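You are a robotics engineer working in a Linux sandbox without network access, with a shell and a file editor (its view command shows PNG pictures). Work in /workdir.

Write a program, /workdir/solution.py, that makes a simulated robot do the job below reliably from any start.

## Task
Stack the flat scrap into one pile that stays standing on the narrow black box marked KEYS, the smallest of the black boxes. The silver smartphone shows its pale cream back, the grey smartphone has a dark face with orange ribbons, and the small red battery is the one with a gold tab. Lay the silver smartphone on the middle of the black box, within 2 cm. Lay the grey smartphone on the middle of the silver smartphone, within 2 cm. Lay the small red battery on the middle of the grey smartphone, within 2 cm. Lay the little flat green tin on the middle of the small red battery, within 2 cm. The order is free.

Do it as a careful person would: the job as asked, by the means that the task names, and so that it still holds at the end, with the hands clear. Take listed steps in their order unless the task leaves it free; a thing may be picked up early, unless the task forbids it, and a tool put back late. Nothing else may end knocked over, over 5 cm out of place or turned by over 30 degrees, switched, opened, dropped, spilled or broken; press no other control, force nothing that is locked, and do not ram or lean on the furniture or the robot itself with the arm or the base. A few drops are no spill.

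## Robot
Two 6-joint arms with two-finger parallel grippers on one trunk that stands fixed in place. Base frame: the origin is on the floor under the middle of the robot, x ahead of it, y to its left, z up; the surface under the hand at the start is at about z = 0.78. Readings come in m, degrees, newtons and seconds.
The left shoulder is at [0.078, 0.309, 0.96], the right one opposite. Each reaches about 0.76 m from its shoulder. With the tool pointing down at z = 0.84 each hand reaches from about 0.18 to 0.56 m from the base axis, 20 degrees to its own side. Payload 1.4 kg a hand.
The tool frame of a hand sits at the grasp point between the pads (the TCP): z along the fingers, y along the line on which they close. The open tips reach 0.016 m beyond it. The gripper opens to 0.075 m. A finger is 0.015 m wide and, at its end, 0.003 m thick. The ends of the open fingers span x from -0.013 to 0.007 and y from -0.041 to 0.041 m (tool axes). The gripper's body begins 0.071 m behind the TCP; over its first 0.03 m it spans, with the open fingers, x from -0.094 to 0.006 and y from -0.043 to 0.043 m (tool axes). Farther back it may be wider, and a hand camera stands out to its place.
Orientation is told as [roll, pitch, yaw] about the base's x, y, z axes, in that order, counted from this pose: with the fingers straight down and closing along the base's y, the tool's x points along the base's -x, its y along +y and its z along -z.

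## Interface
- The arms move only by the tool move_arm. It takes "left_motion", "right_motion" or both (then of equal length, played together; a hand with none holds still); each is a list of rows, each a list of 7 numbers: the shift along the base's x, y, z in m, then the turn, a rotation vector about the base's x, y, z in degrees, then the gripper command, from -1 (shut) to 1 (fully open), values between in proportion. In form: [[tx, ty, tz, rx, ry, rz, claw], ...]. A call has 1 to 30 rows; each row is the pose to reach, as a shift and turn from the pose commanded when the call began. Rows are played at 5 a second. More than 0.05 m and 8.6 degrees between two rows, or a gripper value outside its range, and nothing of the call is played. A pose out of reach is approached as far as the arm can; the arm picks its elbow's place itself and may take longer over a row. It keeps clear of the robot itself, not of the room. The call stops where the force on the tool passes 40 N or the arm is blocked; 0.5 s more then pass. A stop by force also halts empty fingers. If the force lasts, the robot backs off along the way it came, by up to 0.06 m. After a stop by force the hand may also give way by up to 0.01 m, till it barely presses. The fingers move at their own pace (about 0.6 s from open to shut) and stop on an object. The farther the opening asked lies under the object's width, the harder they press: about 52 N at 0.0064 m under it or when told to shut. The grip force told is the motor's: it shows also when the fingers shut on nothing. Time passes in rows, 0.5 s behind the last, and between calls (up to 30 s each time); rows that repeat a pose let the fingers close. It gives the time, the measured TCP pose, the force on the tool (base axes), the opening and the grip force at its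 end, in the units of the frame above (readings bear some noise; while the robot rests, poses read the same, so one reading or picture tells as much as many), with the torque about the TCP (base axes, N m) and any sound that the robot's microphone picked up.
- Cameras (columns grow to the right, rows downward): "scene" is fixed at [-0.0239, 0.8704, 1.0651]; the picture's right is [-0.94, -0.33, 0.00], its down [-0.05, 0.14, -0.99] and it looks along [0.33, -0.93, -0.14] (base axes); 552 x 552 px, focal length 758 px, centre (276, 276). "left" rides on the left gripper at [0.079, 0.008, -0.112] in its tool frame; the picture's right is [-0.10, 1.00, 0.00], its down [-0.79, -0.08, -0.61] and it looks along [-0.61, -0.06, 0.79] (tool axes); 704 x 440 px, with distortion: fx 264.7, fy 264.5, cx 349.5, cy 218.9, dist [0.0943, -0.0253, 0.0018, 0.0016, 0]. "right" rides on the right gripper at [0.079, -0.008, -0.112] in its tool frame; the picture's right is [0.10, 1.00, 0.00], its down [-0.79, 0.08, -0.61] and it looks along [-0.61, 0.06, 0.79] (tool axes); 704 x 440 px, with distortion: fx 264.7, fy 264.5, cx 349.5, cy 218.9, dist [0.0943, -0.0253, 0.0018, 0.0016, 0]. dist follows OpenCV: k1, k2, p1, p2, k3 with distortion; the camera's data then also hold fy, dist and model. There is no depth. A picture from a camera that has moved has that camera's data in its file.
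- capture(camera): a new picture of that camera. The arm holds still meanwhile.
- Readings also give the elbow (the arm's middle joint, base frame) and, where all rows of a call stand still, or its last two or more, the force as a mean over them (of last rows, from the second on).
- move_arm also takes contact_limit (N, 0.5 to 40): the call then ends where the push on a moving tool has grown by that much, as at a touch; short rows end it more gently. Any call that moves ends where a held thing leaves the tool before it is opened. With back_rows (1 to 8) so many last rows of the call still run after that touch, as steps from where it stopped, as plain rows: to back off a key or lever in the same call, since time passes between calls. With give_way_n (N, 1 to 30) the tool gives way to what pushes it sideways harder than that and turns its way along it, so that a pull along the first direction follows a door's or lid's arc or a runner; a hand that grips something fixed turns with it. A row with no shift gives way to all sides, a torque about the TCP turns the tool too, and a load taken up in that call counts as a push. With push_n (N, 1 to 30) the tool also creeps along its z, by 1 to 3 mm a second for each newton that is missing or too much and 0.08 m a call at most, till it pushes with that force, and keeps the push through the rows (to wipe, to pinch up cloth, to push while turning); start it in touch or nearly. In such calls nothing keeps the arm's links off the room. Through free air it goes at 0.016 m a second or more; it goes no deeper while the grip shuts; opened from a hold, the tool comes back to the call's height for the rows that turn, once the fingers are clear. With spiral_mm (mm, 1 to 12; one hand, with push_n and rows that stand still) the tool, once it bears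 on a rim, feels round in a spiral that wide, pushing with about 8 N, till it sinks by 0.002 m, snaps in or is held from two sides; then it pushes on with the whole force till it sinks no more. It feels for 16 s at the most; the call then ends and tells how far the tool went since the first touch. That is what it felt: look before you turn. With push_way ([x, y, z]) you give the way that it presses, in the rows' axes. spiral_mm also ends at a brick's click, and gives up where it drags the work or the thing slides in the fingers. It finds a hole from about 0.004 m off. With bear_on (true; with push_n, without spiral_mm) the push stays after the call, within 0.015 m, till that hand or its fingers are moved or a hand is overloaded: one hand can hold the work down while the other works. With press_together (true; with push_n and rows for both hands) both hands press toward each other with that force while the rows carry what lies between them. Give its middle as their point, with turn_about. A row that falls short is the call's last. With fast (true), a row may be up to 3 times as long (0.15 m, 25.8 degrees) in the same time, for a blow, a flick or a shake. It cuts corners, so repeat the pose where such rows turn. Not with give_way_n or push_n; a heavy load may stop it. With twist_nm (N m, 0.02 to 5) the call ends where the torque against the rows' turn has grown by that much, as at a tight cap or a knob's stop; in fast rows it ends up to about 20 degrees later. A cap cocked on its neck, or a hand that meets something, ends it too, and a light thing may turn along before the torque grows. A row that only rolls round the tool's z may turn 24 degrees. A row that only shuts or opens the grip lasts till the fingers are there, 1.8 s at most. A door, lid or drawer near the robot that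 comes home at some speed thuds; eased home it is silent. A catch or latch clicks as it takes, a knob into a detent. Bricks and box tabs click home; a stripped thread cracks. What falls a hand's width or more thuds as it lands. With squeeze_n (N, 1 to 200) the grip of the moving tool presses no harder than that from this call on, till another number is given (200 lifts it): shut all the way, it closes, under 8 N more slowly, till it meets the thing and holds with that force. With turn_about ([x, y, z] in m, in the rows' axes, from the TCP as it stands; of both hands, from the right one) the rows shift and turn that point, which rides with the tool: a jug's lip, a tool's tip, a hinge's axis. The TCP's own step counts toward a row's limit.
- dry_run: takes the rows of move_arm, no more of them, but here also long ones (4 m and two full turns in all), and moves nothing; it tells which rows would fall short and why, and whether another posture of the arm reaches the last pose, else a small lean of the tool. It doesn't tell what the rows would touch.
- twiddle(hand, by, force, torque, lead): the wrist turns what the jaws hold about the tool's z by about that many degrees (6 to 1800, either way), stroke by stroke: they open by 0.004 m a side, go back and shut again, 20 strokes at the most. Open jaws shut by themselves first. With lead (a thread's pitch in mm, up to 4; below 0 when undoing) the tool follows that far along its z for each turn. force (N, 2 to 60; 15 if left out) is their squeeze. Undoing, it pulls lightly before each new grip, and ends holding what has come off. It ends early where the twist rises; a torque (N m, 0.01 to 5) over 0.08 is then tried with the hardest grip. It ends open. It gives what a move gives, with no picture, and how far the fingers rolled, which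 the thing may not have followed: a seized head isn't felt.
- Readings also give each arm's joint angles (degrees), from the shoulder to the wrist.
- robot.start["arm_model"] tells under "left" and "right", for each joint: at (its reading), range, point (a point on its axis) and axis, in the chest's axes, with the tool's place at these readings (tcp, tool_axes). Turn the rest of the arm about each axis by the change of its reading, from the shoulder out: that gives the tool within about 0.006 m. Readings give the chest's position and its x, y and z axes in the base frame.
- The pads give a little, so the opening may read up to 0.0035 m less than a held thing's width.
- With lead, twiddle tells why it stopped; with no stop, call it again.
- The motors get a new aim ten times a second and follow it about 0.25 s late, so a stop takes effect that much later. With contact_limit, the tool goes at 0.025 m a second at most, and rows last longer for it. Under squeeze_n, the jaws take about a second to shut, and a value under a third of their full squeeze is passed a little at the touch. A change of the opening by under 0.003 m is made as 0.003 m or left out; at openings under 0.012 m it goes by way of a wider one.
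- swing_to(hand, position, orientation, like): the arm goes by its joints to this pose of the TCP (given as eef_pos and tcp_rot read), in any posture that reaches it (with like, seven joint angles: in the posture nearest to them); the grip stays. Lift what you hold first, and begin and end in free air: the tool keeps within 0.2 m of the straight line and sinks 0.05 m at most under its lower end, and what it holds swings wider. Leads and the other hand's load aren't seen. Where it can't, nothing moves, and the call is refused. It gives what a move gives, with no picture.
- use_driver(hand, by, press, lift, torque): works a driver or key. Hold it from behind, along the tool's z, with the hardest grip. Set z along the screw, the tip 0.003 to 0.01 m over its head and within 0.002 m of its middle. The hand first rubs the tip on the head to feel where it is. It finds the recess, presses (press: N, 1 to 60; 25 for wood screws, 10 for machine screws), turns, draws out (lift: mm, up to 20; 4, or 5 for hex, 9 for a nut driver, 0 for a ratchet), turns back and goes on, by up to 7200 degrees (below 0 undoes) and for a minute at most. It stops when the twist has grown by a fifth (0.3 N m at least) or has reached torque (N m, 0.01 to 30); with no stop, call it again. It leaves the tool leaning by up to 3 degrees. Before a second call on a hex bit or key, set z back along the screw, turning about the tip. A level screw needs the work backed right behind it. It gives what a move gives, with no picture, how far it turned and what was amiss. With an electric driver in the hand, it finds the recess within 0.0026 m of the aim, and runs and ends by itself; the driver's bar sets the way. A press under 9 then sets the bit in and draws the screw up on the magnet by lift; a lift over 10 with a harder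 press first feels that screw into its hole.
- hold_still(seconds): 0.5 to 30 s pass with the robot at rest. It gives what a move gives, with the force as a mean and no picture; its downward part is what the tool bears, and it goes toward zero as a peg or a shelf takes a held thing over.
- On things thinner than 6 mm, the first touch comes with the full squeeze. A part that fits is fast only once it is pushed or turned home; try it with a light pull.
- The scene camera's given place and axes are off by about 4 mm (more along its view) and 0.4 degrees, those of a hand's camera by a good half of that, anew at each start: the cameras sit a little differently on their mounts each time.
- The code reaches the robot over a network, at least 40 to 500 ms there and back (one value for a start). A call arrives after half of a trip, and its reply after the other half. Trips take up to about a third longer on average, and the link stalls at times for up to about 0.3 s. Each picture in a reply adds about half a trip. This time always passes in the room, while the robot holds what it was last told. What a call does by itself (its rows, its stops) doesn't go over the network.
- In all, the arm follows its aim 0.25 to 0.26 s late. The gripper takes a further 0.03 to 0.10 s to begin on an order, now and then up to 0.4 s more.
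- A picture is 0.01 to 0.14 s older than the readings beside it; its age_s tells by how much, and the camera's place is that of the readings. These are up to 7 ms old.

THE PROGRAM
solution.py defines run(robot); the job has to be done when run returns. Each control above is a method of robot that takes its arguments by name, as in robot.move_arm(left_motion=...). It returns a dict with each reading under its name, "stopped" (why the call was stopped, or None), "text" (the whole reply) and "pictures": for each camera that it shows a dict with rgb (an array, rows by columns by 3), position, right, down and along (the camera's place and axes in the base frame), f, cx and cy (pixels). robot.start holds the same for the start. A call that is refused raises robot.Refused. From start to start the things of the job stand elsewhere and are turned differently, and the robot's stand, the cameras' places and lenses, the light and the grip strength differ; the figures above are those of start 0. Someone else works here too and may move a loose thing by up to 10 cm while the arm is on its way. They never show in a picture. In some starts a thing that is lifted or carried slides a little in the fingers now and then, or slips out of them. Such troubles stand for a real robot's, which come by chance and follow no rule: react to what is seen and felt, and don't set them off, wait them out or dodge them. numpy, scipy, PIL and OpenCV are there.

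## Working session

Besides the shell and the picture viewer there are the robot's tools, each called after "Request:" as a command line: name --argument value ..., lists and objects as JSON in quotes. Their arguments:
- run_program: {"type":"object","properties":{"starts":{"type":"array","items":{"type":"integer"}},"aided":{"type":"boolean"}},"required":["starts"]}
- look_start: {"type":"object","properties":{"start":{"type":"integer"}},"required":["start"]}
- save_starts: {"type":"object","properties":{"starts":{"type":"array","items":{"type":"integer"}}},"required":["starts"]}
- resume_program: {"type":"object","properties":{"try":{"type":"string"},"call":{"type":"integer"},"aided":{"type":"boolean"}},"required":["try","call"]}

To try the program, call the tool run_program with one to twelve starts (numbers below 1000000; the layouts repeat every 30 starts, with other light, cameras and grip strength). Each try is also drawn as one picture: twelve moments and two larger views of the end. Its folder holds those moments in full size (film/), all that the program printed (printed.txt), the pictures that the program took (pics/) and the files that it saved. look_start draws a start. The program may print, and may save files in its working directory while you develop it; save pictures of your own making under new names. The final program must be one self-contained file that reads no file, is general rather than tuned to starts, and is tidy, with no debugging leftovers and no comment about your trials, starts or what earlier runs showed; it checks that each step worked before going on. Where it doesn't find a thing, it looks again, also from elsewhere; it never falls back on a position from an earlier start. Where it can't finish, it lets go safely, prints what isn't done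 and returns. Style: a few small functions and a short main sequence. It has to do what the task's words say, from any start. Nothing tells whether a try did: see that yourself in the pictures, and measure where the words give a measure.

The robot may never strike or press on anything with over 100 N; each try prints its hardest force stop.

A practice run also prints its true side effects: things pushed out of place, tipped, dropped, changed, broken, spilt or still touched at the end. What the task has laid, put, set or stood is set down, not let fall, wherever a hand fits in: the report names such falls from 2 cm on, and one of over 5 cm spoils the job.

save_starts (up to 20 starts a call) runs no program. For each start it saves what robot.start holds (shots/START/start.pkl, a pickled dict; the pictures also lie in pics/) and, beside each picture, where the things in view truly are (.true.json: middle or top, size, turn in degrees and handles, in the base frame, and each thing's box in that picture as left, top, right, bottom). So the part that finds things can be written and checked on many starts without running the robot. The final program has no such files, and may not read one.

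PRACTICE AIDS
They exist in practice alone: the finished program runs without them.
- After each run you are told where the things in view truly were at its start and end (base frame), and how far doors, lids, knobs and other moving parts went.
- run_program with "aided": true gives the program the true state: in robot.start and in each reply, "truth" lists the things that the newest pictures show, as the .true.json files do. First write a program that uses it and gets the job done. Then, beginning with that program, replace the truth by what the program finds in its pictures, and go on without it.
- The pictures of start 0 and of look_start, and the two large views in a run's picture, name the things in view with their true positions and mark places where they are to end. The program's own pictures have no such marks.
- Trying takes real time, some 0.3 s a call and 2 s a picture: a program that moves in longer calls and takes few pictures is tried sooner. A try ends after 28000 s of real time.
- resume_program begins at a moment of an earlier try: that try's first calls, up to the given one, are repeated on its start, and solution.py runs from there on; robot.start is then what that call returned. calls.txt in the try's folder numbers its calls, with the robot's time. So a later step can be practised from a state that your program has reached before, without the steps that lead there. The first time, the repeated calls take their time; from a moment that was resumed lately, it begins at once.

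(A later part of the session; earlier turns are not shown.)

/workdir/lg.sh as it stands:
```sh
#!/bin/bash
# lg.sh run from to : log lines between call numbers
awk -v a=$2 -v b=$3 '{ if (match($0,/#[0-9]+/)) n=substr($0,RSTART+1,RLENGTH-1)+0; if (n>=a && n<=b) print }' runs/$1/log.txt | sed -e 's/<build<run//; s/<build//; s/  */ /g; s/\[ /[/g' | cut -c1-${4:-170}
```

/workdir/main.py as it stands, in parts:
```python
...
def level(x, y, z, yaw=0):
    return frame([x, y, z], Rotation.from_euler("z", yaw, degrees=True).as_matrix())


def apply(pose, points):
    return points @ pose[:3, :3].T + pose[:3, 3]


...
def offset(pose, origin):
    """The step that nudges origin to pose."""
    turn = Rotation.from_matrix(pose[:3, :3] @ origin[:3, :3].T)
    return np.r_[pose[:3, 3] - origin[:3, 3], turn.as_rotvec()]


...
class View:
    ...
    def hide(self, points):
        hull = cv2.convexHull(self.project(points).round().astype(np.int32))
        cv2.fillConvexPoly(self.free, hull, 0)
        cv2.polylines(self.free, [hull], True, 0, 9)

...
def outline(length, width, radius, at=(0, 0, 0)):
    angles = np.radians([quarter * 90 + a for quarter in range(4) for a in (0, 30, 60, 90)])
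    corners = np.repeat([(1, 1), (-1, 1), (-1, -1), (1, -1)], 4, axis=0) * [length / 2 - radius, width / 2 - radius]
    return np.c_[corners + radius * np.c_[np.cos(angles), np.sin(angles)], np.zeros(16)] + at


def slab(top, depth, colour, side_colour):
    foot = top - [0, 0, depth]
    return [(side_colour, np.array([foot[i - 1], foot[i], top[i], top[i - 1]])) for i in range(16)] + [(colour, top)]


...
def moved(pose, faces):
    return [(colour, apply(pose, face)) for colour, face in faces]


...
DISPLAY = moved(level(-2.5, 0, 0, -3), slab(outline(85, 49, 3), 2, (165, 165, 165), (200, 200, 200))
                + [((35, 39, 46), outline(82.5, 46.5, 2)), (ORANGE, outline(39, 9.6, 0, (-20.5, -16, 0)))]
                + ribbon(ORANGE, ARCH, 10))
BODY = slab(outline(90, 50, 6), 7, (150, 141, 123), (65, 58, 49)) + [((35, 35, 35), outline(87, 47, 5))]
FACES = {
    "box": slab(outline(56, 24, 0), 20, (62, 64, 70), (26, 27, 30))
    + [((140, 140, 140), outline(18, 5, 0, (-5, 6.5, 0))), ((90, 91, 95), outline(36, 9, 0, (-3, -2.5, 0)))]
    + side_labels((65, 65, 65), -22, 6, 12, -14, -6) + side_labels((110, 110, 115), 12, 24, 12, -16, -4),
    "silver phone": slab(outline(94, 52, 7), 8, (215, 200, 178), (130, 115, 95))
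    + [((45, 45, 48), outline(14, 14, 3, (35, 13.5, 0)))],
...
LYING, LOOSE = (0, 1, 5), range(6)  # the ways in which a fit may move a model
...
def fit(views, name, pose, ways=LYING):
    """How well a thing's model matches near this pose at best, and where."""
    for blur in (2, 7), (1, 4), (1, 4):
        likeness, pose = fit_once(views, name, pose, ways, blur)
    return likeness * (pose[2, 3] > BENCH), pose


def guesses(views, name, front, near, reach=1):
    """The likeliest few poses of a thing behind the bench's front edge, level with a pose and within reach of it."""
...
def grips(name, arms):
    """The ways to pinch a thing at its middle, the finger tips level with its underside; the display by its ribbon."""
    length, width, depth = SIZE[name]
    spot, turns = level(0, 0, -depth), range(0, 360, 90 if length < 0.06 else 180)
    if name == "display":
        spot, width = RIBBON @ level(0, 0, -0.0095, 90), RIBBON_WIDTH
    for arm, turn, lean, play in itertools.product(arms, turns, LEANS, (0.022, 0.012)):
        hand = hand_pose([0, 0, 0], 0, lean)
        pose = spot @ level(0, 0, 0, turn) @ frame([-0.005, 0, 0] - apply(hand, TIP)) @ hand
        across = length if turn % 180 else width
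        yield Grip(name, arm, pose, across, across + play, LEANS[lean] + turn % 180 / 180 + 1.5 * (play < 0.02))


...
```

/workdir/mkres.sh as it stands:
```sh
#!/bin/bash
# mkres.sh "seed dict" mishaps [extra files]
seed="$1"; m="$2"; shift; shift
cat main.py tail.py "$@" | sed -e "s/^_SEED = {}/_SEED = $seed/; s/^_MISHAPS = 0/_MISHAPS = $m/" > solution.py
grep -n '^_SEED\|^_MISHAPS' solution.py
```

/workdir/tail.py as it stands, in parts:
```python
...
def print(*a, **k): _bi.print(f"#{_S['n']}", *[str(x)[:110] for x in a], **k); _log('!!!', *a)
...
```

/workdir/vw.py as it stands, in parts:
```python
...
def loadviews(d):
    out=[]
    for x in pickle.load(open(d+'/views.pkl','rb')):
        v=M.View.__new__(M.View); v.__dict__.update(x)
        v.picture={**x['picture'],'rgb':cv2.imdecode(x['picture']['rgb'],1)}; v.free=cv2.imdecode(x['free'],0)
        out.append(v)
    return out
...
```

```bash
cd /workdir; ./lg.sh 025_start132 76 420 160 | grep -v 'survey\|park\|settle\|guess tin\|guess batt\|let_go\|LOOK\|FOUND b\|FOUND t\|straddle' | cut -c1-150 | head -130
```

```text
 #77 t329.0 r move<travel<pick n16 ask[116.5 190.4 -108. ] got[114.1 187.7 -106.9] rot[-1.1 3.9 -0.1] z76.4 F[-3.3, -0.9, -0.5] o0.0303 g0.1
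 guess display s=0.72 at[417.3 -254.2 789.6 -14.6 -3.2 10.9]
 guess display s=0.78 at[417.4 -254.1 789.6 -14.5 -3.2 10.9]
 guess display s=0.81 at[417.4 -254.1 789.6 -14.5 -3.2 10.9]
 #92 t344.6 r set_opening<pick<transfer n6 ask[0. 0. 0.] got[0.5 -0.2 -0.2] rot[-0.1 -0.2 -0. ] z14.2 F[-0.4, -1.0, 2.4] o0.0089 g59.3
 FIT pick<transfer display s=0.83 own[-4.3 -5. 0. -0. -0. -17.6] at[412.1 -257.8 788.4 -31.8 0.2 11.3]
CORRECT right [-1. 0.7 0. ] -> [1.2 -4.8 137.7]
 #94 t346.1 r lift<pick<transfer n2 ask[0. 0. 4.] got[-0.7 -0.4 0.3] rot[-0.1 0.2 -0.1] z14.8 F[2.0, -0.5, -0.2] o0.0089 g58.6
 #95 t347.0 r lift<pick<transfer n2 ask[0.7 0.4 4. ] got[-2.6 -0.1 -0.2] rot[-0.2 0.8 -0.1] z14.6 F[0.0, -0.1, -1.6] o0.0089 g59.0
 #96 t348.0 r lift<pick<transfer n2 ask[3.3 0.5 4. ] got[0.2 -0.8 1. ] rot[-0.1 0.8 0. ] z15.6 F[0.8, 0.3, -2.1] o0.0089 g58.8
 #97 t349.0 r lift<pick<transfer n2 ask[3.1 1.3 4. ] got[3.9 1.2 3.8] rot[-0. 0.1 0. ] z19.4 F[0.0, -0.1, -1.8] o0.0089 g59.3
 #98 t349.9 r lift<pick<transfer n2 ask[-0.8 0.1 4. ] got[0.5 -0.1 4.2] rot[-0. -0.2 -0. ] z23.6 F[1.2, 1.5, -2.7] o0.0089 g58.7
 guess display s=0.81 at[413.2 -257.5 796.4 -31.3 0.1 11.4]
 #100 t352.2 r move<travel<carry n6 ask[0. 0. 42.] got[0. 0.6 41.2] rot[-0. 0.1 0. ] z63.7 F[0.7, -1.8, -2.2] o0.0089 g59.1
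 #101 t354.5 r move<travel<carry n8 ask[61. 18.2 -0.3] got[63.2 19.5 9.8] rot[2.5 0.1 0. ] z74.2 F[-5.7, -1.4, -1.0] o0.0089 g58.3
 guess display s=0.86 at[481.5 -239.5 851.9 -14.7 -0.2 2.1]
 guess phone body s=0.58 at[426.8 -227.2 787. 149.1 0. 0. ]
 guess phone body s=0.58 at[426.8 -227.1 787. -30.9 0. 0. ]
 FIT locate<confirm<aim phone body s=0.73 own[-2.2 0.9 -5.2 -2.2 -1.3 -0.9] at[425.4 -225.3 781.8 -31.8 -1.3 -2.2]
!!! Setback: the phone body isn't where the display can be laid on it.
 #105 t362.3 r move<travel<carry n16 ask[-130.6 240.1 -17.6] got[-129.9 240.2 -17.7] rot[0.1 0.4 1. ] z59.2 F[-3.0, -5.4, -1.3] o0.0089 g59.1
 #108 t364.8 r lower<put_down<run n2 ask[-10.4 7.9 -6. ] got[-8.3 6.9 -5.3] rot[-0.4 -0.4 -0.5] z53.5 F[-3.9, -4.9, -1.2] o0.0089 g58.5
 #109 t365.7 r lower<put_down<run n2 ask[-2.1 1. -6. ] got[-3.1 1.3 -7.3] rot[-0.1 -0. -0.3] z46.2 F[1.7, 1.4, 0.0] o0.0089 g59.0
 #110 t366.7 r lower<put_down<run n2 ask[1. -0.3 -6. ] got[1.3 1.2 -2.5] rot[0.4 -0.1 0. ] z43.6 F[0.9, 2.5, 1.0] o0.0089 g59.4
 #111 t367.7 r lower<put_down<run n2 ask[-0.3 -1.5 -6. ] got[-1.5 -1.8 -6.6] rot[-0.1 0.2 0. ] z37.1 F[1.5, 2.3, 0.7] o0.0089 g59.4
 #112 t368.6 r lower<put_down<run n2 ask[1.2 0.3 -6. ] got[1.3 1. -4. ] rot[0.1 0. -0.1] z33.0 F[-0.7, -1.2, 1.1] o0.0089 g58.3
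 #113 t369.6 r lower<put_down<run n2 ask[-0.1 -0.7 -6. ] got[-0.9 -1.4 -6.9] rot[0. 0.1 -0.1] z26.2 F[-0.3, -0.2, 1.5] o0.0089 g58.8
 #114 t370.6 r lower<put_down<run n2 ask[0.8 0.7 -6. ] got[1. 0.4 -6.4] rot[-0.1 0.2 -0.2] z19.8 F[-1.8, -2.3, 1.6] o0.0089 g58.9
 #115 t371.6 r lower<put_down<run n2 ask[-0.2 0.3 -5.1] got[0.9 0.9 -6.2] rot[0.4 -0.3 0.1] z13.5 F[1.0, 0.9, 0.9] o0.0089 g58.6
 #116 t372.6 r lower<put_down<run n2 ask[-1.1 -0.6 -2.6] got[-1.4 -0.3 -2.9] rot[-0. 0.1 0.2] z10.7 F[-2.0, -2.5, 0.6] o0.0089 g58.8
 #117 t373.5 r lower<put_down<run n2 ask[0. 0. -2.] got[0.4 -0.6 -1.1] rot[-0. -0. -0.1] z9.6 F[-1.6, -1.2, 1.9] o0.0089 g58.8
 #118 t374.5 r lower<put_down<run n2 ask[0. 0. -2.] got[-0.5 1. -0.9] rot[0. 0. 0.1] z8.7 F[-0.2, -0.8, 0.7] o0.0089 g59.4
 #119 t375.5 r lower<put_down<run n2 ask[0. 0. -2.] got[0.2 0.1 -1.4] rot[0. 0. 0.] z7.3 F[-0.2, -0.9, 1.5] o0.0089 g59.1
 #120 t376.4 r lower<put_down<run n2 ask[0. 0. -2.] got[0.1 0.1 0. ] rot[0.1 -0. 0. ] z7.2 F[1.3, 1.0, 2.6] o0.0089 g58.8
 #121 t377.4 r lower<put_down<run n2 ask[0. 0. -2.] got[0.4 -0.4 -0.2] rot[-0. -0. -0.1] z7.0 F[0.1, 0.9, 3.1] o0.0089 g58.8
 #122 t378.4 r lower<put_down<run n2 ask[0. 0. -2.] got[-0.1 0.1 -0.3] rot[-0.1 0. 0.1] z6.8 F[-0.9, -0.6, 3.8] o0.0089 g59.5
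 #123 t379.3 r lower<put_down<run n2 ask[0. 0. 6.] got[-0.1 0. 0.5] rot[0. 0. 0.] z7.3 F[0.7, 0.8, 1.8] o0.0089 g59.0
SURVEY 18157 front 0.287
 guess display s=0.73 at[350.9 0.4 782.5 -13.9 0. 0. ]
 guess phone body s=0.64 at[426.6 -228.3 787. 148.8 0. 0. ]
 guess phone body s=0.64 at[426.7 -228.3 787. -31.2 0. 0. ]
 guess silver phone s=0.78 at[445.9 -153.1 808. -166.1 0. 0. ]
FOUND silver phone [445.9 -153.1 808. -166.1 0. 0. ]
FOUND phone body [426.7 -228.4 786.8 -31.2 -0. -0.3]
FOUND display [350.9 0.4 782.5 -13.9 0. 0. ]
PLAN silver phone right [180. -20. 0.] open 0.074 strain [-1.8 -2.2 -3.9 -5.9] [-0.1 -1.7 -5.7 -5.8] to [355.4 120. 788. -135. 0. 0. ] cpu 0.2
!!! via bench: silver phone
 #159 t464.0 r move<travel<pick n19 ask[165.2 259.1 -106.1] got[161.6 255.1 -104.4] rot[-1.4 1.6 1.8] z76.7 F[-3.3, -2.7, -0.7] o0.0751 g0.1
 guess silver phone s=0.89 at[446.3 -154. 808. -166.2 0. 0. ]
 guess silver phone s=0.87 at[446.3 -154. 808. -166.3 0. 0. ]
 guess silver phone s=0.84 at[446.4 -154. 808. -166.4 0. 0. ]
 #174 t479.4 r set_opening<pick<transfer n6 ask[0. 0. 0.] got[-0.5 0.1 -0.8] rot[0.1 0.1 -0.2] z21.5 F[-0.3, -0.3, 1.1] o0.0511 g57.9
 FIT pick<transfer silver phone s=0.78 own[0.2 0.7 0. 0. 0. 0.2] at[446.4 -154.7 808. -166.2 0. 0. ]
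CORRECT right [0. -0. -0.] -> [1.2 -4.8 137.7]
 #176 t480.8 r lift<pick<transfer n2 ask[0. 0. 4.] got[0.1 -0.2 0.3] rot[0.1 0. 0. ] z22.1 F[-0.9, -0.3, 0.9] o0.0511 g58.2
 #177 t481.7 r lift<pick<transfer n2 ask[-0.1 0.2 4. ] got[-3.5 -1.1 0.7] rot[-0.3 1. 0. ] z22.9 F[-2.9, 0.5, -2.0] o0.0511 g57.7
 #178 t482.8 r lift<pick<transfer n2 ask[3.4 1.3 4. ] got[0.5 -0.2 0.4] rot[-0.3 0.9 0. ] z23.3 F[-0.2, 0.2, -1.3] o0.0511 g58.0
 #179 t483.8 r lift<pick<transfer n2 ask[2.9 1.5 4. ] got[1. 0.9 0.9] rot[-0.2 0.6 -0. ] z24.2 F[-0.2, 1.3, -2.7] o0.0511 g58.6
 #180 t484.7 r lift<pick<transfer n2 ask[1.9 0.6 4. ] got[0.7 -0.1 1.8] rot[-0.1 0.4 -0.1] z25.9 F[0.6, -0.6, -3.6] o0.0511 g58.1
 #181 t485.7 r lift<pick<transfer n2 ask[1.2 0.7 4. ] got[2.2 1.7 4.1] rot[0.1 -0.4 0. ] z30.0 F[0.1, -0.3, -3.5] o0.0511 g58.3
 #182 t486.9 r move<travel<carry n3 ask[0. 0. 15.1] got[1.4 0.4 14.8] rot[0.1 -0.3 0. ] z44.8 F[-0.3, 0.2, -4.0] o0.0511 g58.3
 #183 t490.9 r move<travel<carry n17 ask[-92.3 271.4 0.3] got[-87.1 270.3 11.3] rot[2.4 0.7 -0.5] z56.1 F[-3.1, -5.9, -2.5] o0.0511 g58.4
 guess silver phone s=0.72 at[363.4 108.8 799.7 -134.3 -0.3 3.1]
 guess silver phone s=0.71 at[356. 120.2 801.4 -134.7 -0.2 -0. ]
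 #195 t502.5 r lower<place<transfer n2 ask[-0.7 -0.2 -5.4] got[0.1 1.1 -2.4] rot[0.2 -0.1 0.2] z12.9 F[0.4, -0.1, 0.0] o0.0511 g58.4
 #196 t503.7 r lower<place<transfer n2 ask[-0.8 -1.3 -4.4] got[-1.8 -2.7 -6.8] rot[-0.1 0.2 -0.2] z6.1 F[0.4, -1.0, -0.4] o0.0511 g58.2
 #197 t504.7 r lower<place<transfer n2 ask[1. 1.4 -2. ] got[-0.4 -0.4 -1.8] rot[-0.2 0.4 -0. ] z4.3 F[-2.2, -3.2, 0.3] o0.0511 g57.8
 #198 t505.6 r lower<place<transfer n2 ask[0. 0. -2.] got[-0.2 0.2 -1.8] rot[-0.1 0.1 -0. ] z2.5 F[-2.8, -4.2, -0.2] o0.0511 g58.4
 #199 t506.6 r lower<place<transfer n2 ask[0. 0. -2.] got[0.5 0.9 -0.4] rot[0.1 -0.1 0. ] z2.1 F[-1.7, -4.1, 0.3] o0.0511 g58.3
 #200 t507.6 r lower<place<transfer n2 ask[0. 0. -2.] got[0.4 0.5 -0.1] rot[0.1 -0.1 0. ] z2.0 F[-2.6, -3.9, 0.9] o0.0511 g58.5
 #201 t508.6 r lower<place<transfer n2 ask[0. 0. -2.] got[0.5 0.1 -0.2] rot[0. 0. 0.] z1.8 F[-0.7, -2.4, 1.8] o0.0511 g58.1
 #202 t509.5 r lower<place<transfer n2 ask[0. 0. 6.] got[-0.1 0. 0.4] rot[0. 0. 0.] z2.2 F[-2.3, -4.1, 1.0] o0.0511 g58.3
 guess silver phone s=0.89 at[355.2 119.4 788. -136.1 0. 0. ]
PLAN display right [70. -10. -0.] open 0.031 strain [-0.8 -1.5 -4.9 -5.6] [-1.7 -1.6 -4. -4.6] to [426.7 -228.4 789.3 -31.2 -0. -0.3] cpu 0.0
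!!! refit display
 #216 t525.2 r move<travel<pick n5 ask[0. 0. 33.1] got[0.5 0. 34.3] rot[0.1 -0.1 0. ] z76.2 F[-0.1, -0.4, -2.4] o0.0651 g0.1
 #217 t527.2 r move<travel<pick n7 ask[-16.9 -103. -1.6] got[-17.6 -98.4 1. ] rot[1.1 1.2 -0.7] z77.6 F[2.5, 4.1, 0.4] o0.0311 g0.1
 guess display s=0.88 at[350.6 0.4 782.5 -13.9 0. 0. ]
 guess display s=0.89 at[350.6 0.4 782.5 -13.8 0. 0. ]
 guess display s=0.90 at[350.7 0.5 782.5 -13.8 0. 0. ]
 #231 t541.9 r set_opening<pick<transfer n6 ask[0. 0. 0.] got[0.7 0.9 -0.1] rot[0.3 -0.1 -0.1] z8.9 F[-0.7, 0.0, 0.8] o0.0089 g58.9
 FIT pick<transfer display s=0.88 own[-5.3 -2.9 0. 0. 0. -17.1] at[344.8 -1. 782.5 -30.9 0. 0. ]
CORRECT right [-1.1 0.7 0. ] -> [2.4 -4.7 137.8]
 #233 t543.3 r lift<pick<transfer n2 ask[0. 0. 4.] got[0. -0.1 0.3] rot[-0.1 0.1 -0. ] z9.4 F[0.4, -0.9, 0.1] o0.0089 g59.1
 #234 t544.3 r lift<pick<transfer n2 ask[0. 0.1 4. ] got[-1.5 -1.2 0.8] rot[-0.4 0.4 0.1] z10.2 F[-0.8, -2.1, -0.7] o0.0089 g58.8
 #235 t545.3 r lift<pick<transfer n2 ask[1.5 1.3 4. ] got[0.3 0.5 2.3] rot[-0.4 0.4 0.1] z12.5 F[0.9, 1.0, -1.0] o0.0089 g59.1
 #236 t546.2 r lift<pick<transfer n2 ask[1.2 0.8 4. ] got[1.1 0.9 2.3] rot[-0.1 0.1 0.1] z14.8 F[3.0, 3.0, -1.3] o0.0089 g59.3
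 #237 t547.2 r lift<pick<transfer n2 ask[0.1 -0.1 4. ] got[-0.3 -0.8 2.5] rot[-0.1 0.2 0. ] z17.3 F[0.5, 0.7, -1.9] o0.0089 g58.8
 guess display s=0.87 at[344.1 -1.6 789.4 -30.6 0.1 -0.2]
 #239 t549.3 r move<travel<carry n5 ask[0. 0. 36.2] got[0.3 -1. 34.2] rot[-0.1 0.1 -0. ] z50.2 F[-0.8, -0.7, -4.0] o0.0089 g59.0
 #240 t551.6 r move<travel<carry n8 ask[22.5 -120.6 2. ] got[22.3 -116.4 7.9] rot[-0.9 -2.4 0.6] z58.0 F[4.1, 3.5, -0.1] o0.0089 g58.9
 guess display s=0.89 at[354.1 -115.3 832.4 -59.1 -0.5 1. ]
 guess phone body s=0.83 at[426.4 -228.3 786.8 -31.1 -0. -0.3]
 #243 t555.4 r move<travel<carry n8 ask[63.7 -115.5 -6.2] got[63.9 -115.7 -0.3] rot[1.1 1. -1.1] z58.6 F[-4.5, -1.0, -1.2] o0.0089 g59.0
 guess display s=0.84 at[419.8 -225.8 808.2 -31. 1.6 -0.9]
 guess display s=0.86 at[426.3 -228.4 802.1 -31.2 -0.3 -0.1]
 #255 t566.7 r lower<place<transfer n2 ask[0.2 0.1 -5.1] got[0. -0.5 -2.2] rot[0.2 -0.2 -0.1] z26.3 F[-1.5, 0.0, -0.6] o0.0089 g59.2
 #256 t567.7 r lower<place<transfer n2 ask[0.2 0.6 -4.2] got[-0.2 0.1 -5.9] rot[-0.1 0.2 0. ] z20.5 F[-3.9, -1.7, 1.1] o0.0089 g58.9
 #257 t568.7 r lower<place<transfer n2 ask[0.4 0.5 -2. ] got[1.6 1. 0.1] rot[0. -0.1 0.1] z20.6 F[-0.6, -1.1, 1.0] o0.0089 g59.2
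 #258 t569.7 r lower<place<transfer n2 ask[0. 0. -2.] got[-0.2 -0.4 -2.2] rot[-0. 0.1 -0.1] z18.4 F[0.1, -0.2, 0.8] o0.0089 g59.3
 #259 t570.6 r lower<place<transfer n2 ask[0. 0. -2.] got[0.9 -0.1 -1.1] rot[0. -0.1 -0. ] z17.3 F[-0.8, -0.4, 1.3] o0.0089 g59.2
 #260 t571.6 r lower<place<transfer n2 ask[0. 0. -2.] got[0.9 0.1 -1.2] rot[-0. -0.2 -0. ] z16.1 F[0.3, 0.3, 2.2] o0.0089 g58.9
 #261 t572.6 r lower<place<transfer n2 ask[0. 0. -2.] got[0.2 0.4 -0.7] rot[0. 0. 0.] z15.4 F[-0.1, -0.2, 3.3] o0.0089 g59.0
 #262 t573.5 r lower<place<transfer n2 ask[0. 0. -2.] got[-0.1 0.3 -0.1] rot[0. 0. 0.1] z15.3 F[0.4, 0.1, 3.6] o0.0089 g58.9
 #263 t574.5 r lower<place<transfer n2 ask[0. 0. -2.] got[0.1 -0.1 -0.2] rot[0. 0. 0.] z15.1 F[0.8, 0.6, 5.0] o0.0089 g59.2
 #264 t575.5 r lower<place<transfer n2 ask[0. 0. 4.] got[-0.1 0.3 0.3] rot[0. 0. 0.] z15.4 F[1.0, -0.3, 3.1] o0.0089 g58.7
 guess display s=0.87 at[427.3 -229.3 789.3 -31.5 -0. -0.3]
PLAN silver phone right [180. -20. 0.] open 0.064 strain [-0.1 -1.8 -5.7 -5.8] [-1.8 -2.2 -4. -4.2] to [442.6 -155.5 808. 166.6 0. 0. ] cpu 0.3
 #279 t592.4 r move<travel<pick n4 ask[0. 0. 20.1] got[0.2 0.7 20.5] rot[0. -0. -0.] z75.4 F[-0.5, 0.4, -2.1] o0.0229 g0.1
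 #280 t596.7 r move<travel<pick n19 ask[-65.9 327.6 0.1] got[-61.6 327.5 10.3] rot[-0.6 -2.3 -0.1] z85.2 F[-3.8, -6.8, -0.2] o0.0636 g0.1
 guess silver phone s=0.91 at[355.3 119.4 788. -136.2 0. 0. ]
 guess silver phone s=0.88 at[355.2 119.4 788. -136. 0. 0. ]
 guess silver phone s=0.84 at[355.2 119.2 788. -136.1 0. 0. ]
 #298 t615.7 r set_opening<pick<transfer n6 ask[0. 0. 0.] got[0.1 0.3 0.1] rot[0.1 -0. 0. ] z0.4 F[-1.8, -2.6, 2.5] o0.0511 g58.6
 FIT pick<transfer silver phone s=0.74 own[-0. 0.4 0. 0. 0. 0.7] at[355.5 118.9 788. -135.5 0. 0. ]
CORRECT right [0.6 -0.6 -0.3] -> [1.6 -5. 137.9]
 #300 t617.1 r lift<pick<transfer n2 ask[0. 0. 4.] got[0. -0.1 0.2] rot[0. 0. 0.] z0.6 F[-2.6, -2.8, -0.3] o0.0511 g58.4
 #301 t618.1 r lift<pick<transfer n2 ask[0. 0.1 4. ] got[-0.7 -0.6 0.5] rot[-0.1 0.2 0.1] z1.1 F[-2.1, -3.5, -1.1] o0.0511 g58.2
 #302 t619.0 r lift<pick<transfer n2 ask[0.7 0.7 4. ] got[-0.6 -2.6 2.1] rot[-0.8 0.7 -0.1] z3.2 F[2.8, 4.5, -0.8] o0.0511 g58.6
 #303 t620.0 r lift<pick<transfer n2 ask[1.3 3.3 4. ] got[0.6 2.6 -0.3] rot[-0.4 0.2 0. ] z2.9 F[3.4, 3.2, -0.9] o0.0511 g58.9
 #304 t621.0 r lift<pick<transfer n2 ask[0.7 0.7 4. ] got[0.5 -0.6 0.1] rot[-0.4 0.2 -0.1] z3.0 F[3.2, 3.5, -1.5] o0.0511 g58.6
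 #305 t622.0 r lift<pick<transfer n2 ask[0.2 1.3 4. ] got[-0.3 -0.2 1.2] rot[-0.5 0.2 0. ] z4.2 F[2.2, 2.7, -2.5] o0.0511 g58.3
 #306 t622.9 r lift<pick<transfer n2 ask[0.5 1.5 4. ] got[0.3 0.7 2. ] rot[-0.1 -0.1 -0. ] z6.2 F[4.6, 4.4, -1.6] o0.0511 g59.2
 #307 t623.9 r lift<pick<transfer n2 ask[0.2 0.8 4. ] got[-0.1 -0.4 0.6] rot[-0.3 0. 0. ] z6.8 F[-0.3, 0.2, -3.6] o0.0511 g59.1
 #308 t625.1 r lift<pick<transfer n2 ask[0.3 1.2 4. ] got[1.8 3. 8.7] rot[0.3 -0.4 0. ] z15.5 F[1.8, 0.3, -1.8] o0.044 g0.0 clock: 625.1
left_eef_pos: [0.2809, 0.4191, 0.9809]
left_tcp_rot: [-1.0, -1.9, 0.2]
left_wrist_force: [-0.9, 0.0, -0.8]
left_ft_torque: [0.05, -0.03, 0.01]
left_opening: 0.0751
```

View /workdir/runs/025_start132/film.png

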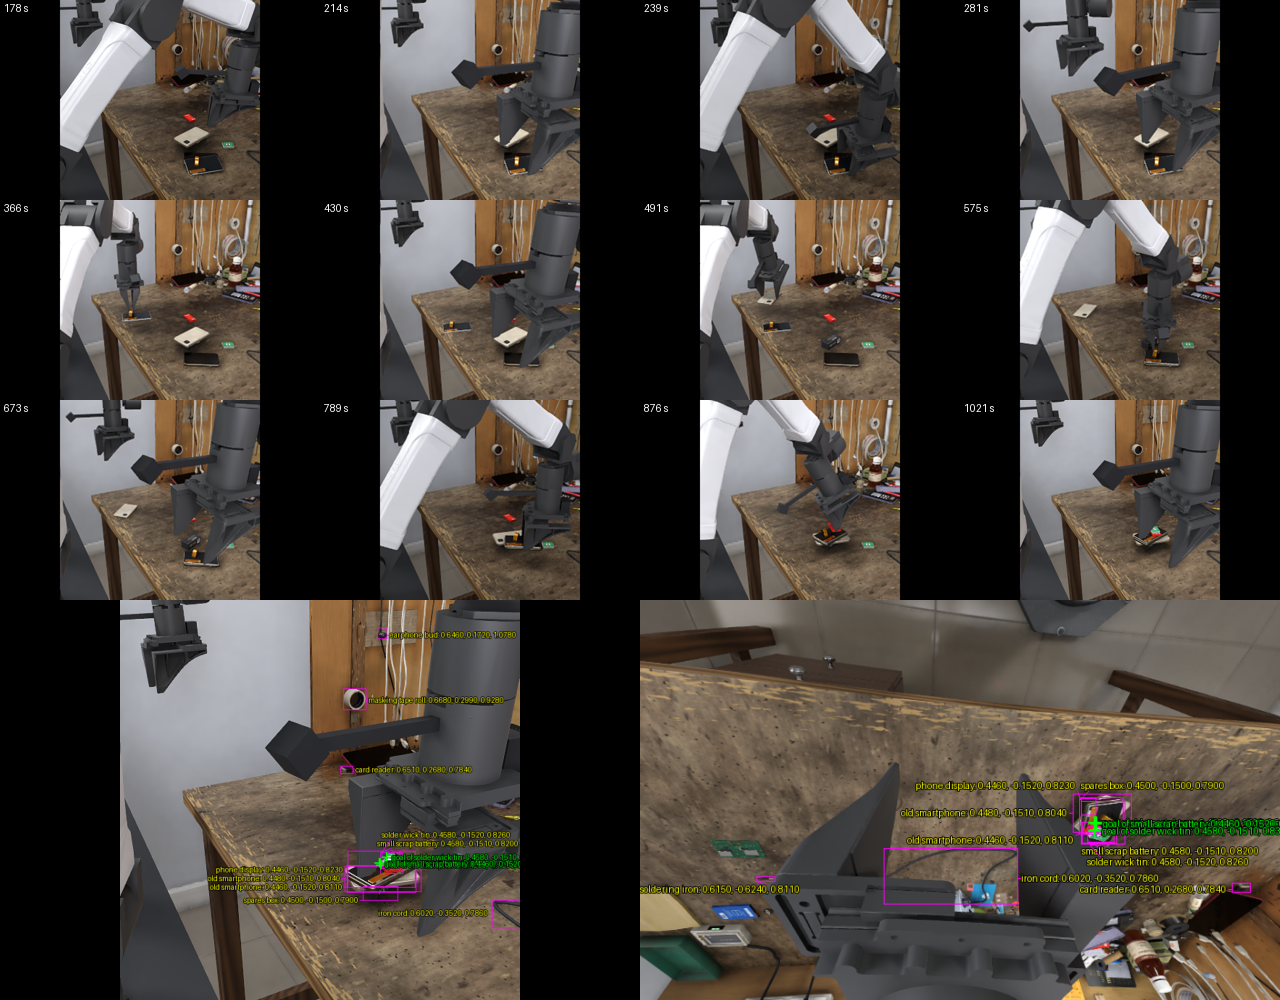

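```bash
cd /workdir && export OMP_NUM_THREADS=1 OPENBLAS_NUM_THREADS=1 && cat > bodytest2.py <<'E'
import sys,numpy as np,main as M,vw
from main import *
np.set_printoptions(precision=1,suppress=True,linewidth=200)
cases=[]
T=level(.4263,-.2282,.787,-31.1)
for run,sets,T in (('018_start93',[[299,302,305,310,313,316],[465,468,471,476,479,482]],level(.3222,-.0877,.787,-47.3)),('023_start132',[[52],[91],[88,91,94,99,102,105]],T),('024_start132',[[274]],T),('025_start132',[[103],[242]],T)):
    V={v.n:v for v in vw.loadviews('runs/'+run)}
    for ns in sets:
        views=[V[n] for n in ns]
        for v in views:
            for name,p0,P,s,w in getattr(v,'fits',[]): pass
        if len(ns)==1 and ns[0]!=91:
            v=views[0]; d={52:level(.4963,-.2402,.8507,-14.8),274:level(.4922,-.2768,.852,-29.5),103:level(.4815,-.2395,.8519,-14.7),242:level(.3541,-.1153,.8324,-59.1)}[ns[0]]
            v.hide(apply(d,np.vstack([f for _,f in FACES['display']])/1000))
        cases.append((run,ns,views,T))
for outer in (90,50),(89,49),(88,48):
  for rim in 3,4,5:
        M.FACES['phone body']=slab(outline(*outer,6),7,(150,141,123),(65,58,49))+[((35,)*3,outline(outer[0]-rim,outer[1]-rim,5))]
        o=[]
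        for _,_,v,T in cases:
            a=fit(v,'phone body',T); b=fit(v,'phone body',a[1],LOOSE); o.append(f"{a[0]:.2f}/{b[0]:.2f}({(b[1][2,3]-.787)*1e3:+.0f})")
        print(outer,rim,' '.join(o))
E
python bodytest2.py
```

```text
(90, 50) 3 0.64/0.65(-0) 0.71/0.73(-0) 0.45/0.00(-13) 0.76/0.81(-6) 0.66/0.66(-0) 0.69/0.76(-6) 0.59/0.73(-5) 0.83/0.84(-1)
(90, 50) 4 0.73/0.73(+0) 0.82/0.82(+0) 0.58/0.00(-11) 0.80/0.80(+0) 0.68/0.69(+0) 0.76/0.78(-5) 0.69/0.75(-3) 0.82/0.84(+2)
(90, 50) 5 0.74/0.74(+0) 0.82/0.82(+0) 0.63/0.00(-9) 0.75/0.78(+5) 0.64/0.67(+0) 0.76/0.77(+1) 0.74/0.75(-1) 0.74/0.82(+5)
(89, 49) 3 0.71/0.71(-0) 0.80/0.80(-0) 0.59/0.00(-8) 0.80/0.81(+0) 0.66/0.67(+0) 0.74/0.77(-3) 0.69/0.73(-2) 0.80/0.84(+3)
(89, 49) 4 0.71/0.71(+0) 0.80/0.80(+0) 0.64/0.65(-5) 0.75/0.80(+6) 0.61/0.65(+0) 0.74/0.77(+1) 0.74/0.74(+1) 0.72/0.84(+6)
(89, 49) 5 0.67/0.69(+0) 0.75/0.77(+0) 0.65/0.66(-2) 0.64/0.78(+10) 0.53/0.62(+1) 0.70/0.77(+4) 0.74/0.75(+3) 0.62/0.83(+9)
(88, 48) 3 0.71/0.71(+0) 0.79/0.79(+0) 0.63/0.65(-5) 0.76/0.80(+5) 0.61/0.65(+0) 0.74/0.77(+2) 0.74/0.75(+0) 0.71/0.83(+6)
(88, 48) 4 0.67/0.68(+0) 0.75/0.76(+0) 0.65/0.66(-4) 0.66/0.79(+10) 0.53/0.61(+1) 0.70/0.77(+4) 0.75/0.75(+3) 0.61/0.84(+9)
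(88, 48) 5 0.61/0.64(+1) 0.68/0.71(+1) 0.63/0.66(-3) 0.56/0.77(+12) 0.47/0.56(+1) 0.65/0.77(+6) 0.72/0.75(+5) 0.52/0.83(+11)
```

```bash
cd /workdir && export OMP_NUM_THREADS=1 OPENBLAS_NUM_THREADS=1 && cat > t.py <<'E'
import numpy as np, main as M, vw
from main import *
for run in '022_start121','022_start125','022_start148','020_start83':
    V=vw.loadviews('runs/'+run); views=V[:6]
    T=max((fit(views,'grey phone',p) for p in guesses(views,'grey phone',0.2,level(0,0,.7895))),key=first_item)[1]
    o=[]
    old=M.FACES['grey phone']
    for inner in (87,47),(85.6,45.6):
        B=slab(outline(90,50,6),7,(150,141,123),(65,58,49))+[((35,)*3,outline(*inner,5))]
        M.FACES['grey phone']=moved(level(0,0,-2.5),B)+DISPLAY
        s,P=fit(views,'grey phone',T); o.append((round(float(s),3),(offset(P,T)[:2]*1e3).round(1)))
    M.FACES['grey phone']=old
    print(run,o)
E
python t.py; python - <<'E'
s=open('/workdir/main.py').read()
def rep(a,b):
    global s
    assert s.count(a)==1,(s.count(a),a)
    s=s.replace(a,b)
rep("outline(87, 47, 5)","outline(85.6, 45.6, 5)")
rep("RIBBON @ level(0, 0, -0.0095, 90)","RIBBON @ level(0, 0, -0.0095, 107)")
open('/workdir/main.py','w').write(s)
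E
cp main.py main_v10.py; cat main.py tail.py > solution.py
```

```text
022_start121 [(0.741, array([0., 0.])), (0.736, array([ 0., -0.]))]
022_start125 [(0.766, array([-0., -0.])), (0.762, array([-0., -0.]))]
022_start148 [(0.775, array([-0.,  0.])), (0.771, array([-0., -0.]))]
020_start83 [(0.77, array([0., 0.])), (0.767, array([ 0. , -0.1]))]
```

Request:
run_program --starts '[157,183,176]'

```text
start 157: the program ran to its end; ended at 478 s after 351 calls; force stops 0; side effects: none; picture: runs/026_start157/film.png
truly, at the start (base frame, m): old smartphone middle [0.439, 0.188, 0.784], turned -90.0 degrees; spares box middle [0.409, -0.063, 0.79], turned 76.0 degrees; old smartphone middle [0.42, -0.17, 0.783], turned -90.0 degrees; small scrap battery middle [0.448, 0.052, 0.782], turned -90.0 degrees; solder wick tin middle [0.56, -0.053, 0.783], turned -11.0 degrees; phone display middle [0.42, -0.168, 0.795], turned -93.0 degrees
truly, at the end (base frame, m): old smartphone middle [0.409, -0.064, 0.804], turned -120.0 degrees; spares box middle [0.409, -0.064, 0.79], turned 76.0 degrees; old smartphone middle [0.41, -0.064, 0.811], turned -108.0 degrees; small scrap battery middle [0.409, -0.067, 0.82], turned -30.0 degrees; solder wick tin middle [0.411, -0.067, 0.826], turned -32.0 degrees; phone display middle [0.413, -0.06, 0.823], turned -109.0 degrees; iron cord middle [0.652, -0.302, 0.786]; soldering iron middle [0.665, -0.574, 0.811], turned 0.0 degrees
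truly, parts that move: station heat knob turns from -120 (shut) to 120 (open) degrees: -120 at the start, -120 to -120 on the way, -120 at the end; station power switch turns from -10 (shut) to 10 (open) degrees: -10 at the start, -10 to -10 on the way, -10 at the end
#28 Setback: the silver phone has moved.
#351 The pile stands.

start 183: the program ran to its end; ended at 649 s after 380 calls; force stops 0; side effects: none; picture: runs/026_start183/film.png
truly, at the start (base frame, m): old smartphone middle [0.347, 0.037, 0.784], turned -90.0 degrees; spares box middle [0.26, -0.185, 0.79], turned -89.0 degrees; old smartphone middle [0.32, -0.22, 0.783], turned -90.0 degrees; small scrap battery middle [0.412, 0.007, 0.782], turned -90.0 degrees; solder wick tin middle [0.413, -0.068, 0.783], turned 0.0 degrees; phone display middle [0.32, -0.218, 0.795], turned -93.0 degrees; charging socket middle [0.545, 0.176, 0.781], turned -40.0 degrees; charging socket middle [0.555, -0.005, 0.781], turned -80.0 degrees; USB cable plug middle [0.618, 0.178, 0.898], turned -92.0 degrees; iron cord middle [0.552, -0.352, 0.786]; USB cable plug middle [0.639, 0.18, 0.863], turned -100.0 degrees; USB cable middle [0.62, 0.182, 1.118]; flux syringe middle [0.628, 0.192, 0.789], turned -155.0 degrees; USB cable middle [0.639, 0.188, 1.101]; USB cable plug middle [0.66, 0.168, 0.859], turned -90.0 degrees; masking tape roll middle [0.618, 0.299, 0.928], turned 0.0 degrees
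truly, at the end (base frame, m): old smartphone middle [0.26, -0.186, 0.804], turned -90.0 degrees; spares box middle [0.26, -0.186, 0.79], turned -89.0 degrees; old smartphone middle [0.259, -0.189, 0.811], turned 88.0 degrees; small scrap battery middle [0.258, -0.181, 0.82], turned -28.0 degrees; solder wick tin middle [0.259, -0.182, 0.826], turned -29.0 degrees; phone display middle [0.258, -0.192, 0.823], turned 88.0 degrees; iron cord middle [0.552, -0.352, 0.786]; soldering iron middle [0.565, -0.624, 0.811], turned 0.0 degrees; card reader middle [0.601, 0.268, 0.784], turned -178.0 degrees; iron rest middle [0.565, -0.615, 0.8], turned -90.0 degrees; station heat knob middle [0.649, -0.336, 0.807], turned to -120.0 degrees (shut -120.0, open 120.0); SIM adapter middle [0.632, -0.327, 0.781], turned 4.0 degrees; USB cable plug middle [0.618, 0.178, 0.898], turned -92.0 degrees; USB cable middle [0.62, 0.182, 1.118]; USB cable middle [0.639, 0.188, 1.101]; USB cable plug middle [0.639, 0.18, 0.863], turned -100.0 degrees
truly, parts that move: station heat knob turns from -120 (shut) to 120 (open) degrees: -120 at the start, -120 to -120 on the way, -120 at the end; station power switch turns from -10 (shut) to 10 (open) degrees: -10 at the start, -10 to -10 on the way, -10 at the end
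#24 via bench: grey phone
#274 Setback: the tin has moved.
#380 The pile stands.

start 176: the program ran to its end; ended at 653 s after 355 calls; force stops 0; side effects: none; picture: runs/026_start176/film.png
truly, at the start (base frame, m): old smartphone middle [0.407, 0.117, 0.784], turned -90.0 degrees; spares box middle [0.313, -0.062, 0.79], turned -86.0 degrees; old smartphone middle [0.37, -0.12, 0.783], turned -90.0 degrees; small scrap battery middle [0.482, 0.169, 0.782], turned -90.0 degrees; solder wick tin middle [0.503, -0.148, 0.783], turned -131.0 degrees; phone display middle [0.37, -0.118, 0.795], turned -93.0 degrees; iron cord middle [0.602, -0.252, 0.786]; charging socket middle [0.605, 0.095, 0.781], turned -80.0 degrees; masking tape roll middle [0.668, 0.399, 0.928], turned 0.0 degrees; SIM adapter middle [0.682, -0.227, 0.781], turned 4.0 degrees; card reader middle [0.651, 0.368, 0.784], turned -178.0 degrees; station heat knob middle [0.699, -0.236, 0.807], turned to -120.0 degrees (shut -120.0, open 120.0); plastic card middle [0.715, -0.193, 0.78], turned -178.0 degrees; USB cable plug middle [0.668, 0.278, 0.898], turned -92.0 degrees
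truly, at the end (base frame, m): old smartphone middle [0.313, -0.061, 0.804], turned -117.0 degrees; spares box middle [0.313, -0.062, 0.79], turned -86.0 degrees; old smartphone middle [0.312, -0.062, 0.811], turned -90.0 degrees; small scrap battery middle [0.311, -0.068, 0.82], turned 152.0 degrees; solder wick tin middle [0.311, -0.067, 0.826], turned -30.0 degrees; soldering iron middle [0.615, -0.524, 0.811], turned 0.0 degrees; phone display middle [0.311, -0.057, 0.823], turned -90.0 degrees; iron rest middle [0.615, -0.515, 0.8], turned -90.0 degrees; iron cord middle [0.602, -0.252, 0.786]; card reader middle [0.651, 0.368, 0.784], turned -178.0 degrees
truly, parts that move: station heat knob turns from -120 (shut) to 120 (open) degrees: -120 at the start, -120 to -120 on the way, -120 at the end; station power switch turns from -10 (shut) to 10 (open) degrees: -10 at the start, -10 to -10 on the way, -10 at the end
#247 Setback: the tin has moved.
#355 The pile stands.
```

```bash
cd /workdir && ls runs | tail -5 && cmp main.py main_v10.py && echo same && for r in runs/026_*; do echo $r; tail -1 $r/log.txt; ls -l --time-style=full-iso $r/film.png | awk '{print $7}'; grep '^FOUND' $r/log.txt | tail -5; done; uptime
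```

```text
024_start132
025_start132
026_start157
026_start176
026_start183
same
runs/026_start157
CPU 80.680158255 calls 351 pictures 56
00:00:00.000000000
FOUND box [411.  -66.7 800.   77.3   0.    0. ]
FOUND silver phone [ 411.6  -67.7  808.  -118.9    0.     0. ]
FOUND grey phone [ 412.5  -68.9  817.5 -104.2    0.     0. ]
FOUND battery [408.8 -72.3 822.5 -28.9   0.    0. ]
FOUND tin [413.9 -71.2 828.5 -30.7   0.    0. ]
runs/026_start176
CPU 87.605901792 calls 355 pictures 56
00:00:00.000000000
FOUND box [314.3 -59.9 800.  -86.8   0.    0. ]
FOUND silver phone [ 313.6  -58.9  808.  -117.     0.     0. ]
FOUND grey phone [312.6 -59.8 817.5 -88.    0.    0. ]
FOUND battery [312.  -65.5 822.5 151.1   0.    0. ]
FOUND tin [311.8 -65.6 828.5 149.9   0.    0. ]
runs/026_start183
CPU 73.436303542 calls 380 pictures 63
00:00:00.000000000
FOUND box [ 253.4 -183.6  800.   -88.8    0.     0. ]
FOUND silver phone [ 252.9 -184.5  808.   -89.7    0.     0. ]
FOUND grey phone [ 252.1 -185.1  817.5   91.     0.     0. ]
FOUND battery [ 252.1 -178.6  822.5  -28.5    0.     0. ]
FOUND tin [ 251.8 -179.1  828.5  -29.2    0.     0. ]
 06:13:53 up 14:55,  0 users,  load average: 0.00, 0.05, 0.09
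```

```bash
cd /workdir && ./mkres.sh "{'box': (255,-181.4,800,-86.3), 'silver phone': (256,-182.3,808,-87.5)}" 1
```

```text
1055:_SEED = {'box': (255,-181.4,800,-86.3), 'silver phone': (256,-182.3,808,-87.5)}
1056:_MISHAPS = 1
```

Request:
resume_program --try "018_start93" --call 182

```text
start 93: the program ran to its end; ended at 873 s after 358 calls; force stops 0; side effects: none; picture: runs/027_start93/film.png
truly, at the start (base frame, m): old smartphone middle [0.347, 0.037, 0.784], turned -90.0 degrees; spares box middle [0.26, -0.185, 0.79], turned -89.0 degrees; old smartphone middle [0.32, -0.22, 0.783], turned -90.0 degrees; small scrap battery middle [0.412, 0.007, 0.782], turned -90.0 degrees; solder wick tin middle [0.413, -0.068, 0.783], turned 0.0 degrees; phone display middle [0.32, -0.218, 0.795], turned -93.0 degrees; iron cord middle [0.552, -0.352, 0.786]; charging socket middle [0.545, 0.176, 0.781], turned -40.0 degrees; SIM adapter middle [0.632, -0.327, 0.781], turned 4.0 degrees; USB cable plug middle [0.618, 0.178, 0.898], turned -92.0 degrees; station heat knob middle [0.649, -0.336, 0.807], turned to -120.0 degrees (shut -120.0, open 120.0); plastic card middle [0.665, -0.294, 0.78], turned -178.0 degrees; USB cable plug middle [0.639, 0.18, 0.863], turned -100.0 degrees; station power switch middle [0.685, -0.32, 0.813], turned to -10.0 degrees (shut -10.0, open 10.0); USB cable middle [0.62, 0.182, 1.118]; flux syringe middle [0.628, 0.192, 0.789], turned -155.0 degrees
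truly, at the end (base frame, m): old smartphone middle [0.262, -0.188, 0.804], turned -88.0 degrees; spares box middle [0.26, -0.186, 0.79], turned -89.0 degrees; old smartphone middle [0.262, -0.189, 0.811], turned 91.0 degrees; small scrap battery middle [0.26, -0.18, 0.82], turned -27.0 degrees; solder wick tin middle [0.261, -0.18, 0.826], turned -28.0 degrees; phone display middle [0.261, -0.192, 0.823], turned 91.0 degrees; iron cord middle [0.552, -0.352, 0.786]; soldering iron middle [0.565, -0.624, 0.811], turned 0.0 degrees; card reader middle [0.601, 0.268, 0.784], turned -178.0 degrees; iron rest middle [0.565, -0.615, 0.8], turned -90.0 degrees; station heat knob middle [0.649, -0.336, 0.807], turned to -120.0 degrees (shut -120.0, open 120.0); SIM adapter middle [0.632, -0.327, 0.781], turned 4.0 degrees; USB cable plug middle [0.618, 0.178, 0.898], turned -92.0 degrees; USB cable middle [0.62, 0.182, 1.118]; USB cable middle [0.639, 0.188, 1.101]; USB cable plug middle [0.639, 0.18, 0.863], turned -100.0 degrees
truly, parts that move: station heat knob turns from -120 (shut) to 120 (open) degrees: -120 at the start, -120 to -120 on the way, -120 at the end; station power switch turns from -10 (shut) to 10 (open) degrees: -10 at the start, -10 to -10 on the way, -10 at the end
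#41 Setback: the fingers missed the grey phone.
#84 refit display
#356 The pile stands.
```

```bash
cd /workdir && ./lg.sh 027_start93 84 150 150 | grep -v 'settle\|let_go\|LOOK\|straddle\|lower<\|lift<' | head -30; ./mkres.sh "{'box': (416.4,-66.8,800,77.4), 'silver phone': (416.6,-63.4,808,-100.5)}" 0
```

```text
 #85 t495.5 r move<travel<pick n19 ask[50.7 309.5 -106.4] got[50. 306.7 -104.2] rot[2.5 1.9 -0.6] z77.1 F[-3.5, -3.1, -0.2] o0.0315 g0.1
 guess display s=0.74 at[319.8 -93.1 789.5 145. 0. 0. ]
 guess display s=0.74 at[319.9 -92.9 789.5 144.8 0. 0. ]
 guess display s=0.73 at[319.7 -92.7 789.5 145. 0. 0. ]
 #101 t516.0 r set_opening<pick<transfer n6 ask[0. 0. 0.] got[0.1 0.2 -0.1] rot[0. 0. 0.] z16.1 F[0.0, 0.5, 1.2] o0.0088 g53.2
 FIT pick<transfer display s=0.70 own[-0.5 -0. 0. 0. 0. -0.2] at[320.1 -93. 789.5 144.8 0. 0. ]
CORRECT right [0.4 -0.3 -0. ] -> [0.6 -5.6 136.7]
 guess display s=0.78 at[320.7 -92.5 798.5 144.6 -0.1 0. ]
 #109 t525.6 r move<travel<carry n5 ask[0. 0. 35.] got[0.5 0.6 34.8] rot[0.1 -0.1 -0. ] z60.0 F[-0.5, 0.4, -2.0] o0.0088 g52.9
 #110 t527.2 r move<travel<carry n4 ask[14.1 42.7 0.2] got[16.5 42.5 7.1] rot[1. -0.8 -0.2] z67.0 F[-5.6, -6.3, -2.0] o0.0088 g53.2
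 guess display s=0.78 at[338.9 -51.8 839.9 145. 0.2 -1.1]
 guess phone body s=0.73 at[326.7 -83.7 787. 133.4 0. 0. ]
 guess phone body s=0.73 at[326.7 -83.7 787. -46.6 0. 0. ]
 #113 t532.8 r move<travel<carry n4 ask[44.3 -17.8 -5.9] got[44.1 -14.9 -5. ] rot[-0.5 -0.2 0.8] z61.5 F[-1.4, 0.2, 0.4] o0.0088 g53.0
 guess display s=0.79 at[383.8 -63.5 835. 134.5 0.2 -0. ]
 guess phone body s=0.71 at[326.5 -83.3 787. -46.3 0. 0. ]
 #116 t536.9 r move<travel<carry n5 ask[-57.4 -19.9 -1.3] got[-56.8 -22.8 -7. ] rot[-1. 0.9 -0.3] z54.9 F[4.2, 2.3, -1.4] o0.0088 g53.2
 guess display s=0.75 at[327.7 -84.8 809. 132.8 0. 0.3]
 guess display s=0.79 at[325.1 -84.6 801.8 133.8 -0. 0.3]
 guess display s=0.80 at[324.4 -83.7 789.5 133.9 0. 0. ]
PLAN grey phone right [0. 0. 0.] open 0.072 strain [-2.3 -1.5 -3.4 -0.5] [-3.7 -1.5 -1.9 -2.9] to [256.8 -182.7 817.5 92.5 0. 0. ] cpu 0.1
 #150 t579.5 r move<travel<pick n4 ask[0. 0. 19.6] got[-0.4 0.1 20.5] rot[0. -0. -0.] z75.9 F[1.3, -0.2, -2.0] o0.0229 g0.1
1055:_SEED = {'box': (416.4,-66.8,800,77.4), 'silver phone': (416.6,-63.4,808,-100.5)}
1056:_MISHAPS = 0
```

Request:
resume_program --try "020_start67" --call 189

```text
start 67: the program ran to its end; ended at 973 s after 349 calls; force stops 0; side effects: none; picture: runs/028_start67/film.png
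truly, at the start (base frame, m): old smartphone middle [0.439, 0.188, 0.784], turned -90.0 degrees; spares box middle [0.409, -0.063, 0.79], turned 76.0 degrees; old smartphone middle [0.42, -0.17, 0.783], turned -90.0 degrees; small scrap battery middle [0.448, 0.052, 0.782], turned -90.0 degrees; solder wick tin middle [0.56, -0.053, 0.783], turned -11.0 degrees; phone display middle [0.42, -0.168, 0.795], turned -93.0 degrees; iron cord middle [0.652, -0.302, 0.786]; USB cable plug middle [0.718, 0.228, 0.898], turned -92.0 degrees; USB cable middle [0.72, 0.232, 1.118]
truly, at the end (base frame, m): old smartphone middle [0.41, -0.063, 0.804], turned -102.0 degrees; spares box middle [0.41, -0.065, 0.79], turned 76.0 degrees; old smartphone middle [0.412, -0.057, 0.811], turned 76.0 degrees; small scrap battery middle [0.417, -0.056, 0.82], turned -27.0 degrees; solder wick tin middle [0.417, -0.056, 0.826], turned 68.0 degrees; phone display middle [0.414, -0.067, 0.823], turned 75.0 degrees; iron cord middle [0.652, -0.302, 0.786]; soldering iron middle [0.665, -0.574, 0.811], turned 0.0 degrees
truly, parts that move: station heat knob turns from -120 (shut) to 120 (open) degrees: -120 at the start, -120 to -120 on the way, -120 at the end; station power switch turns from -10 (shut) to 10 (open) degrees: -10 at the start, -10 to -10 on the way, -10 at the end
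#53 Setback: the right hand has lost its hold.
#347 The pile stands.
```

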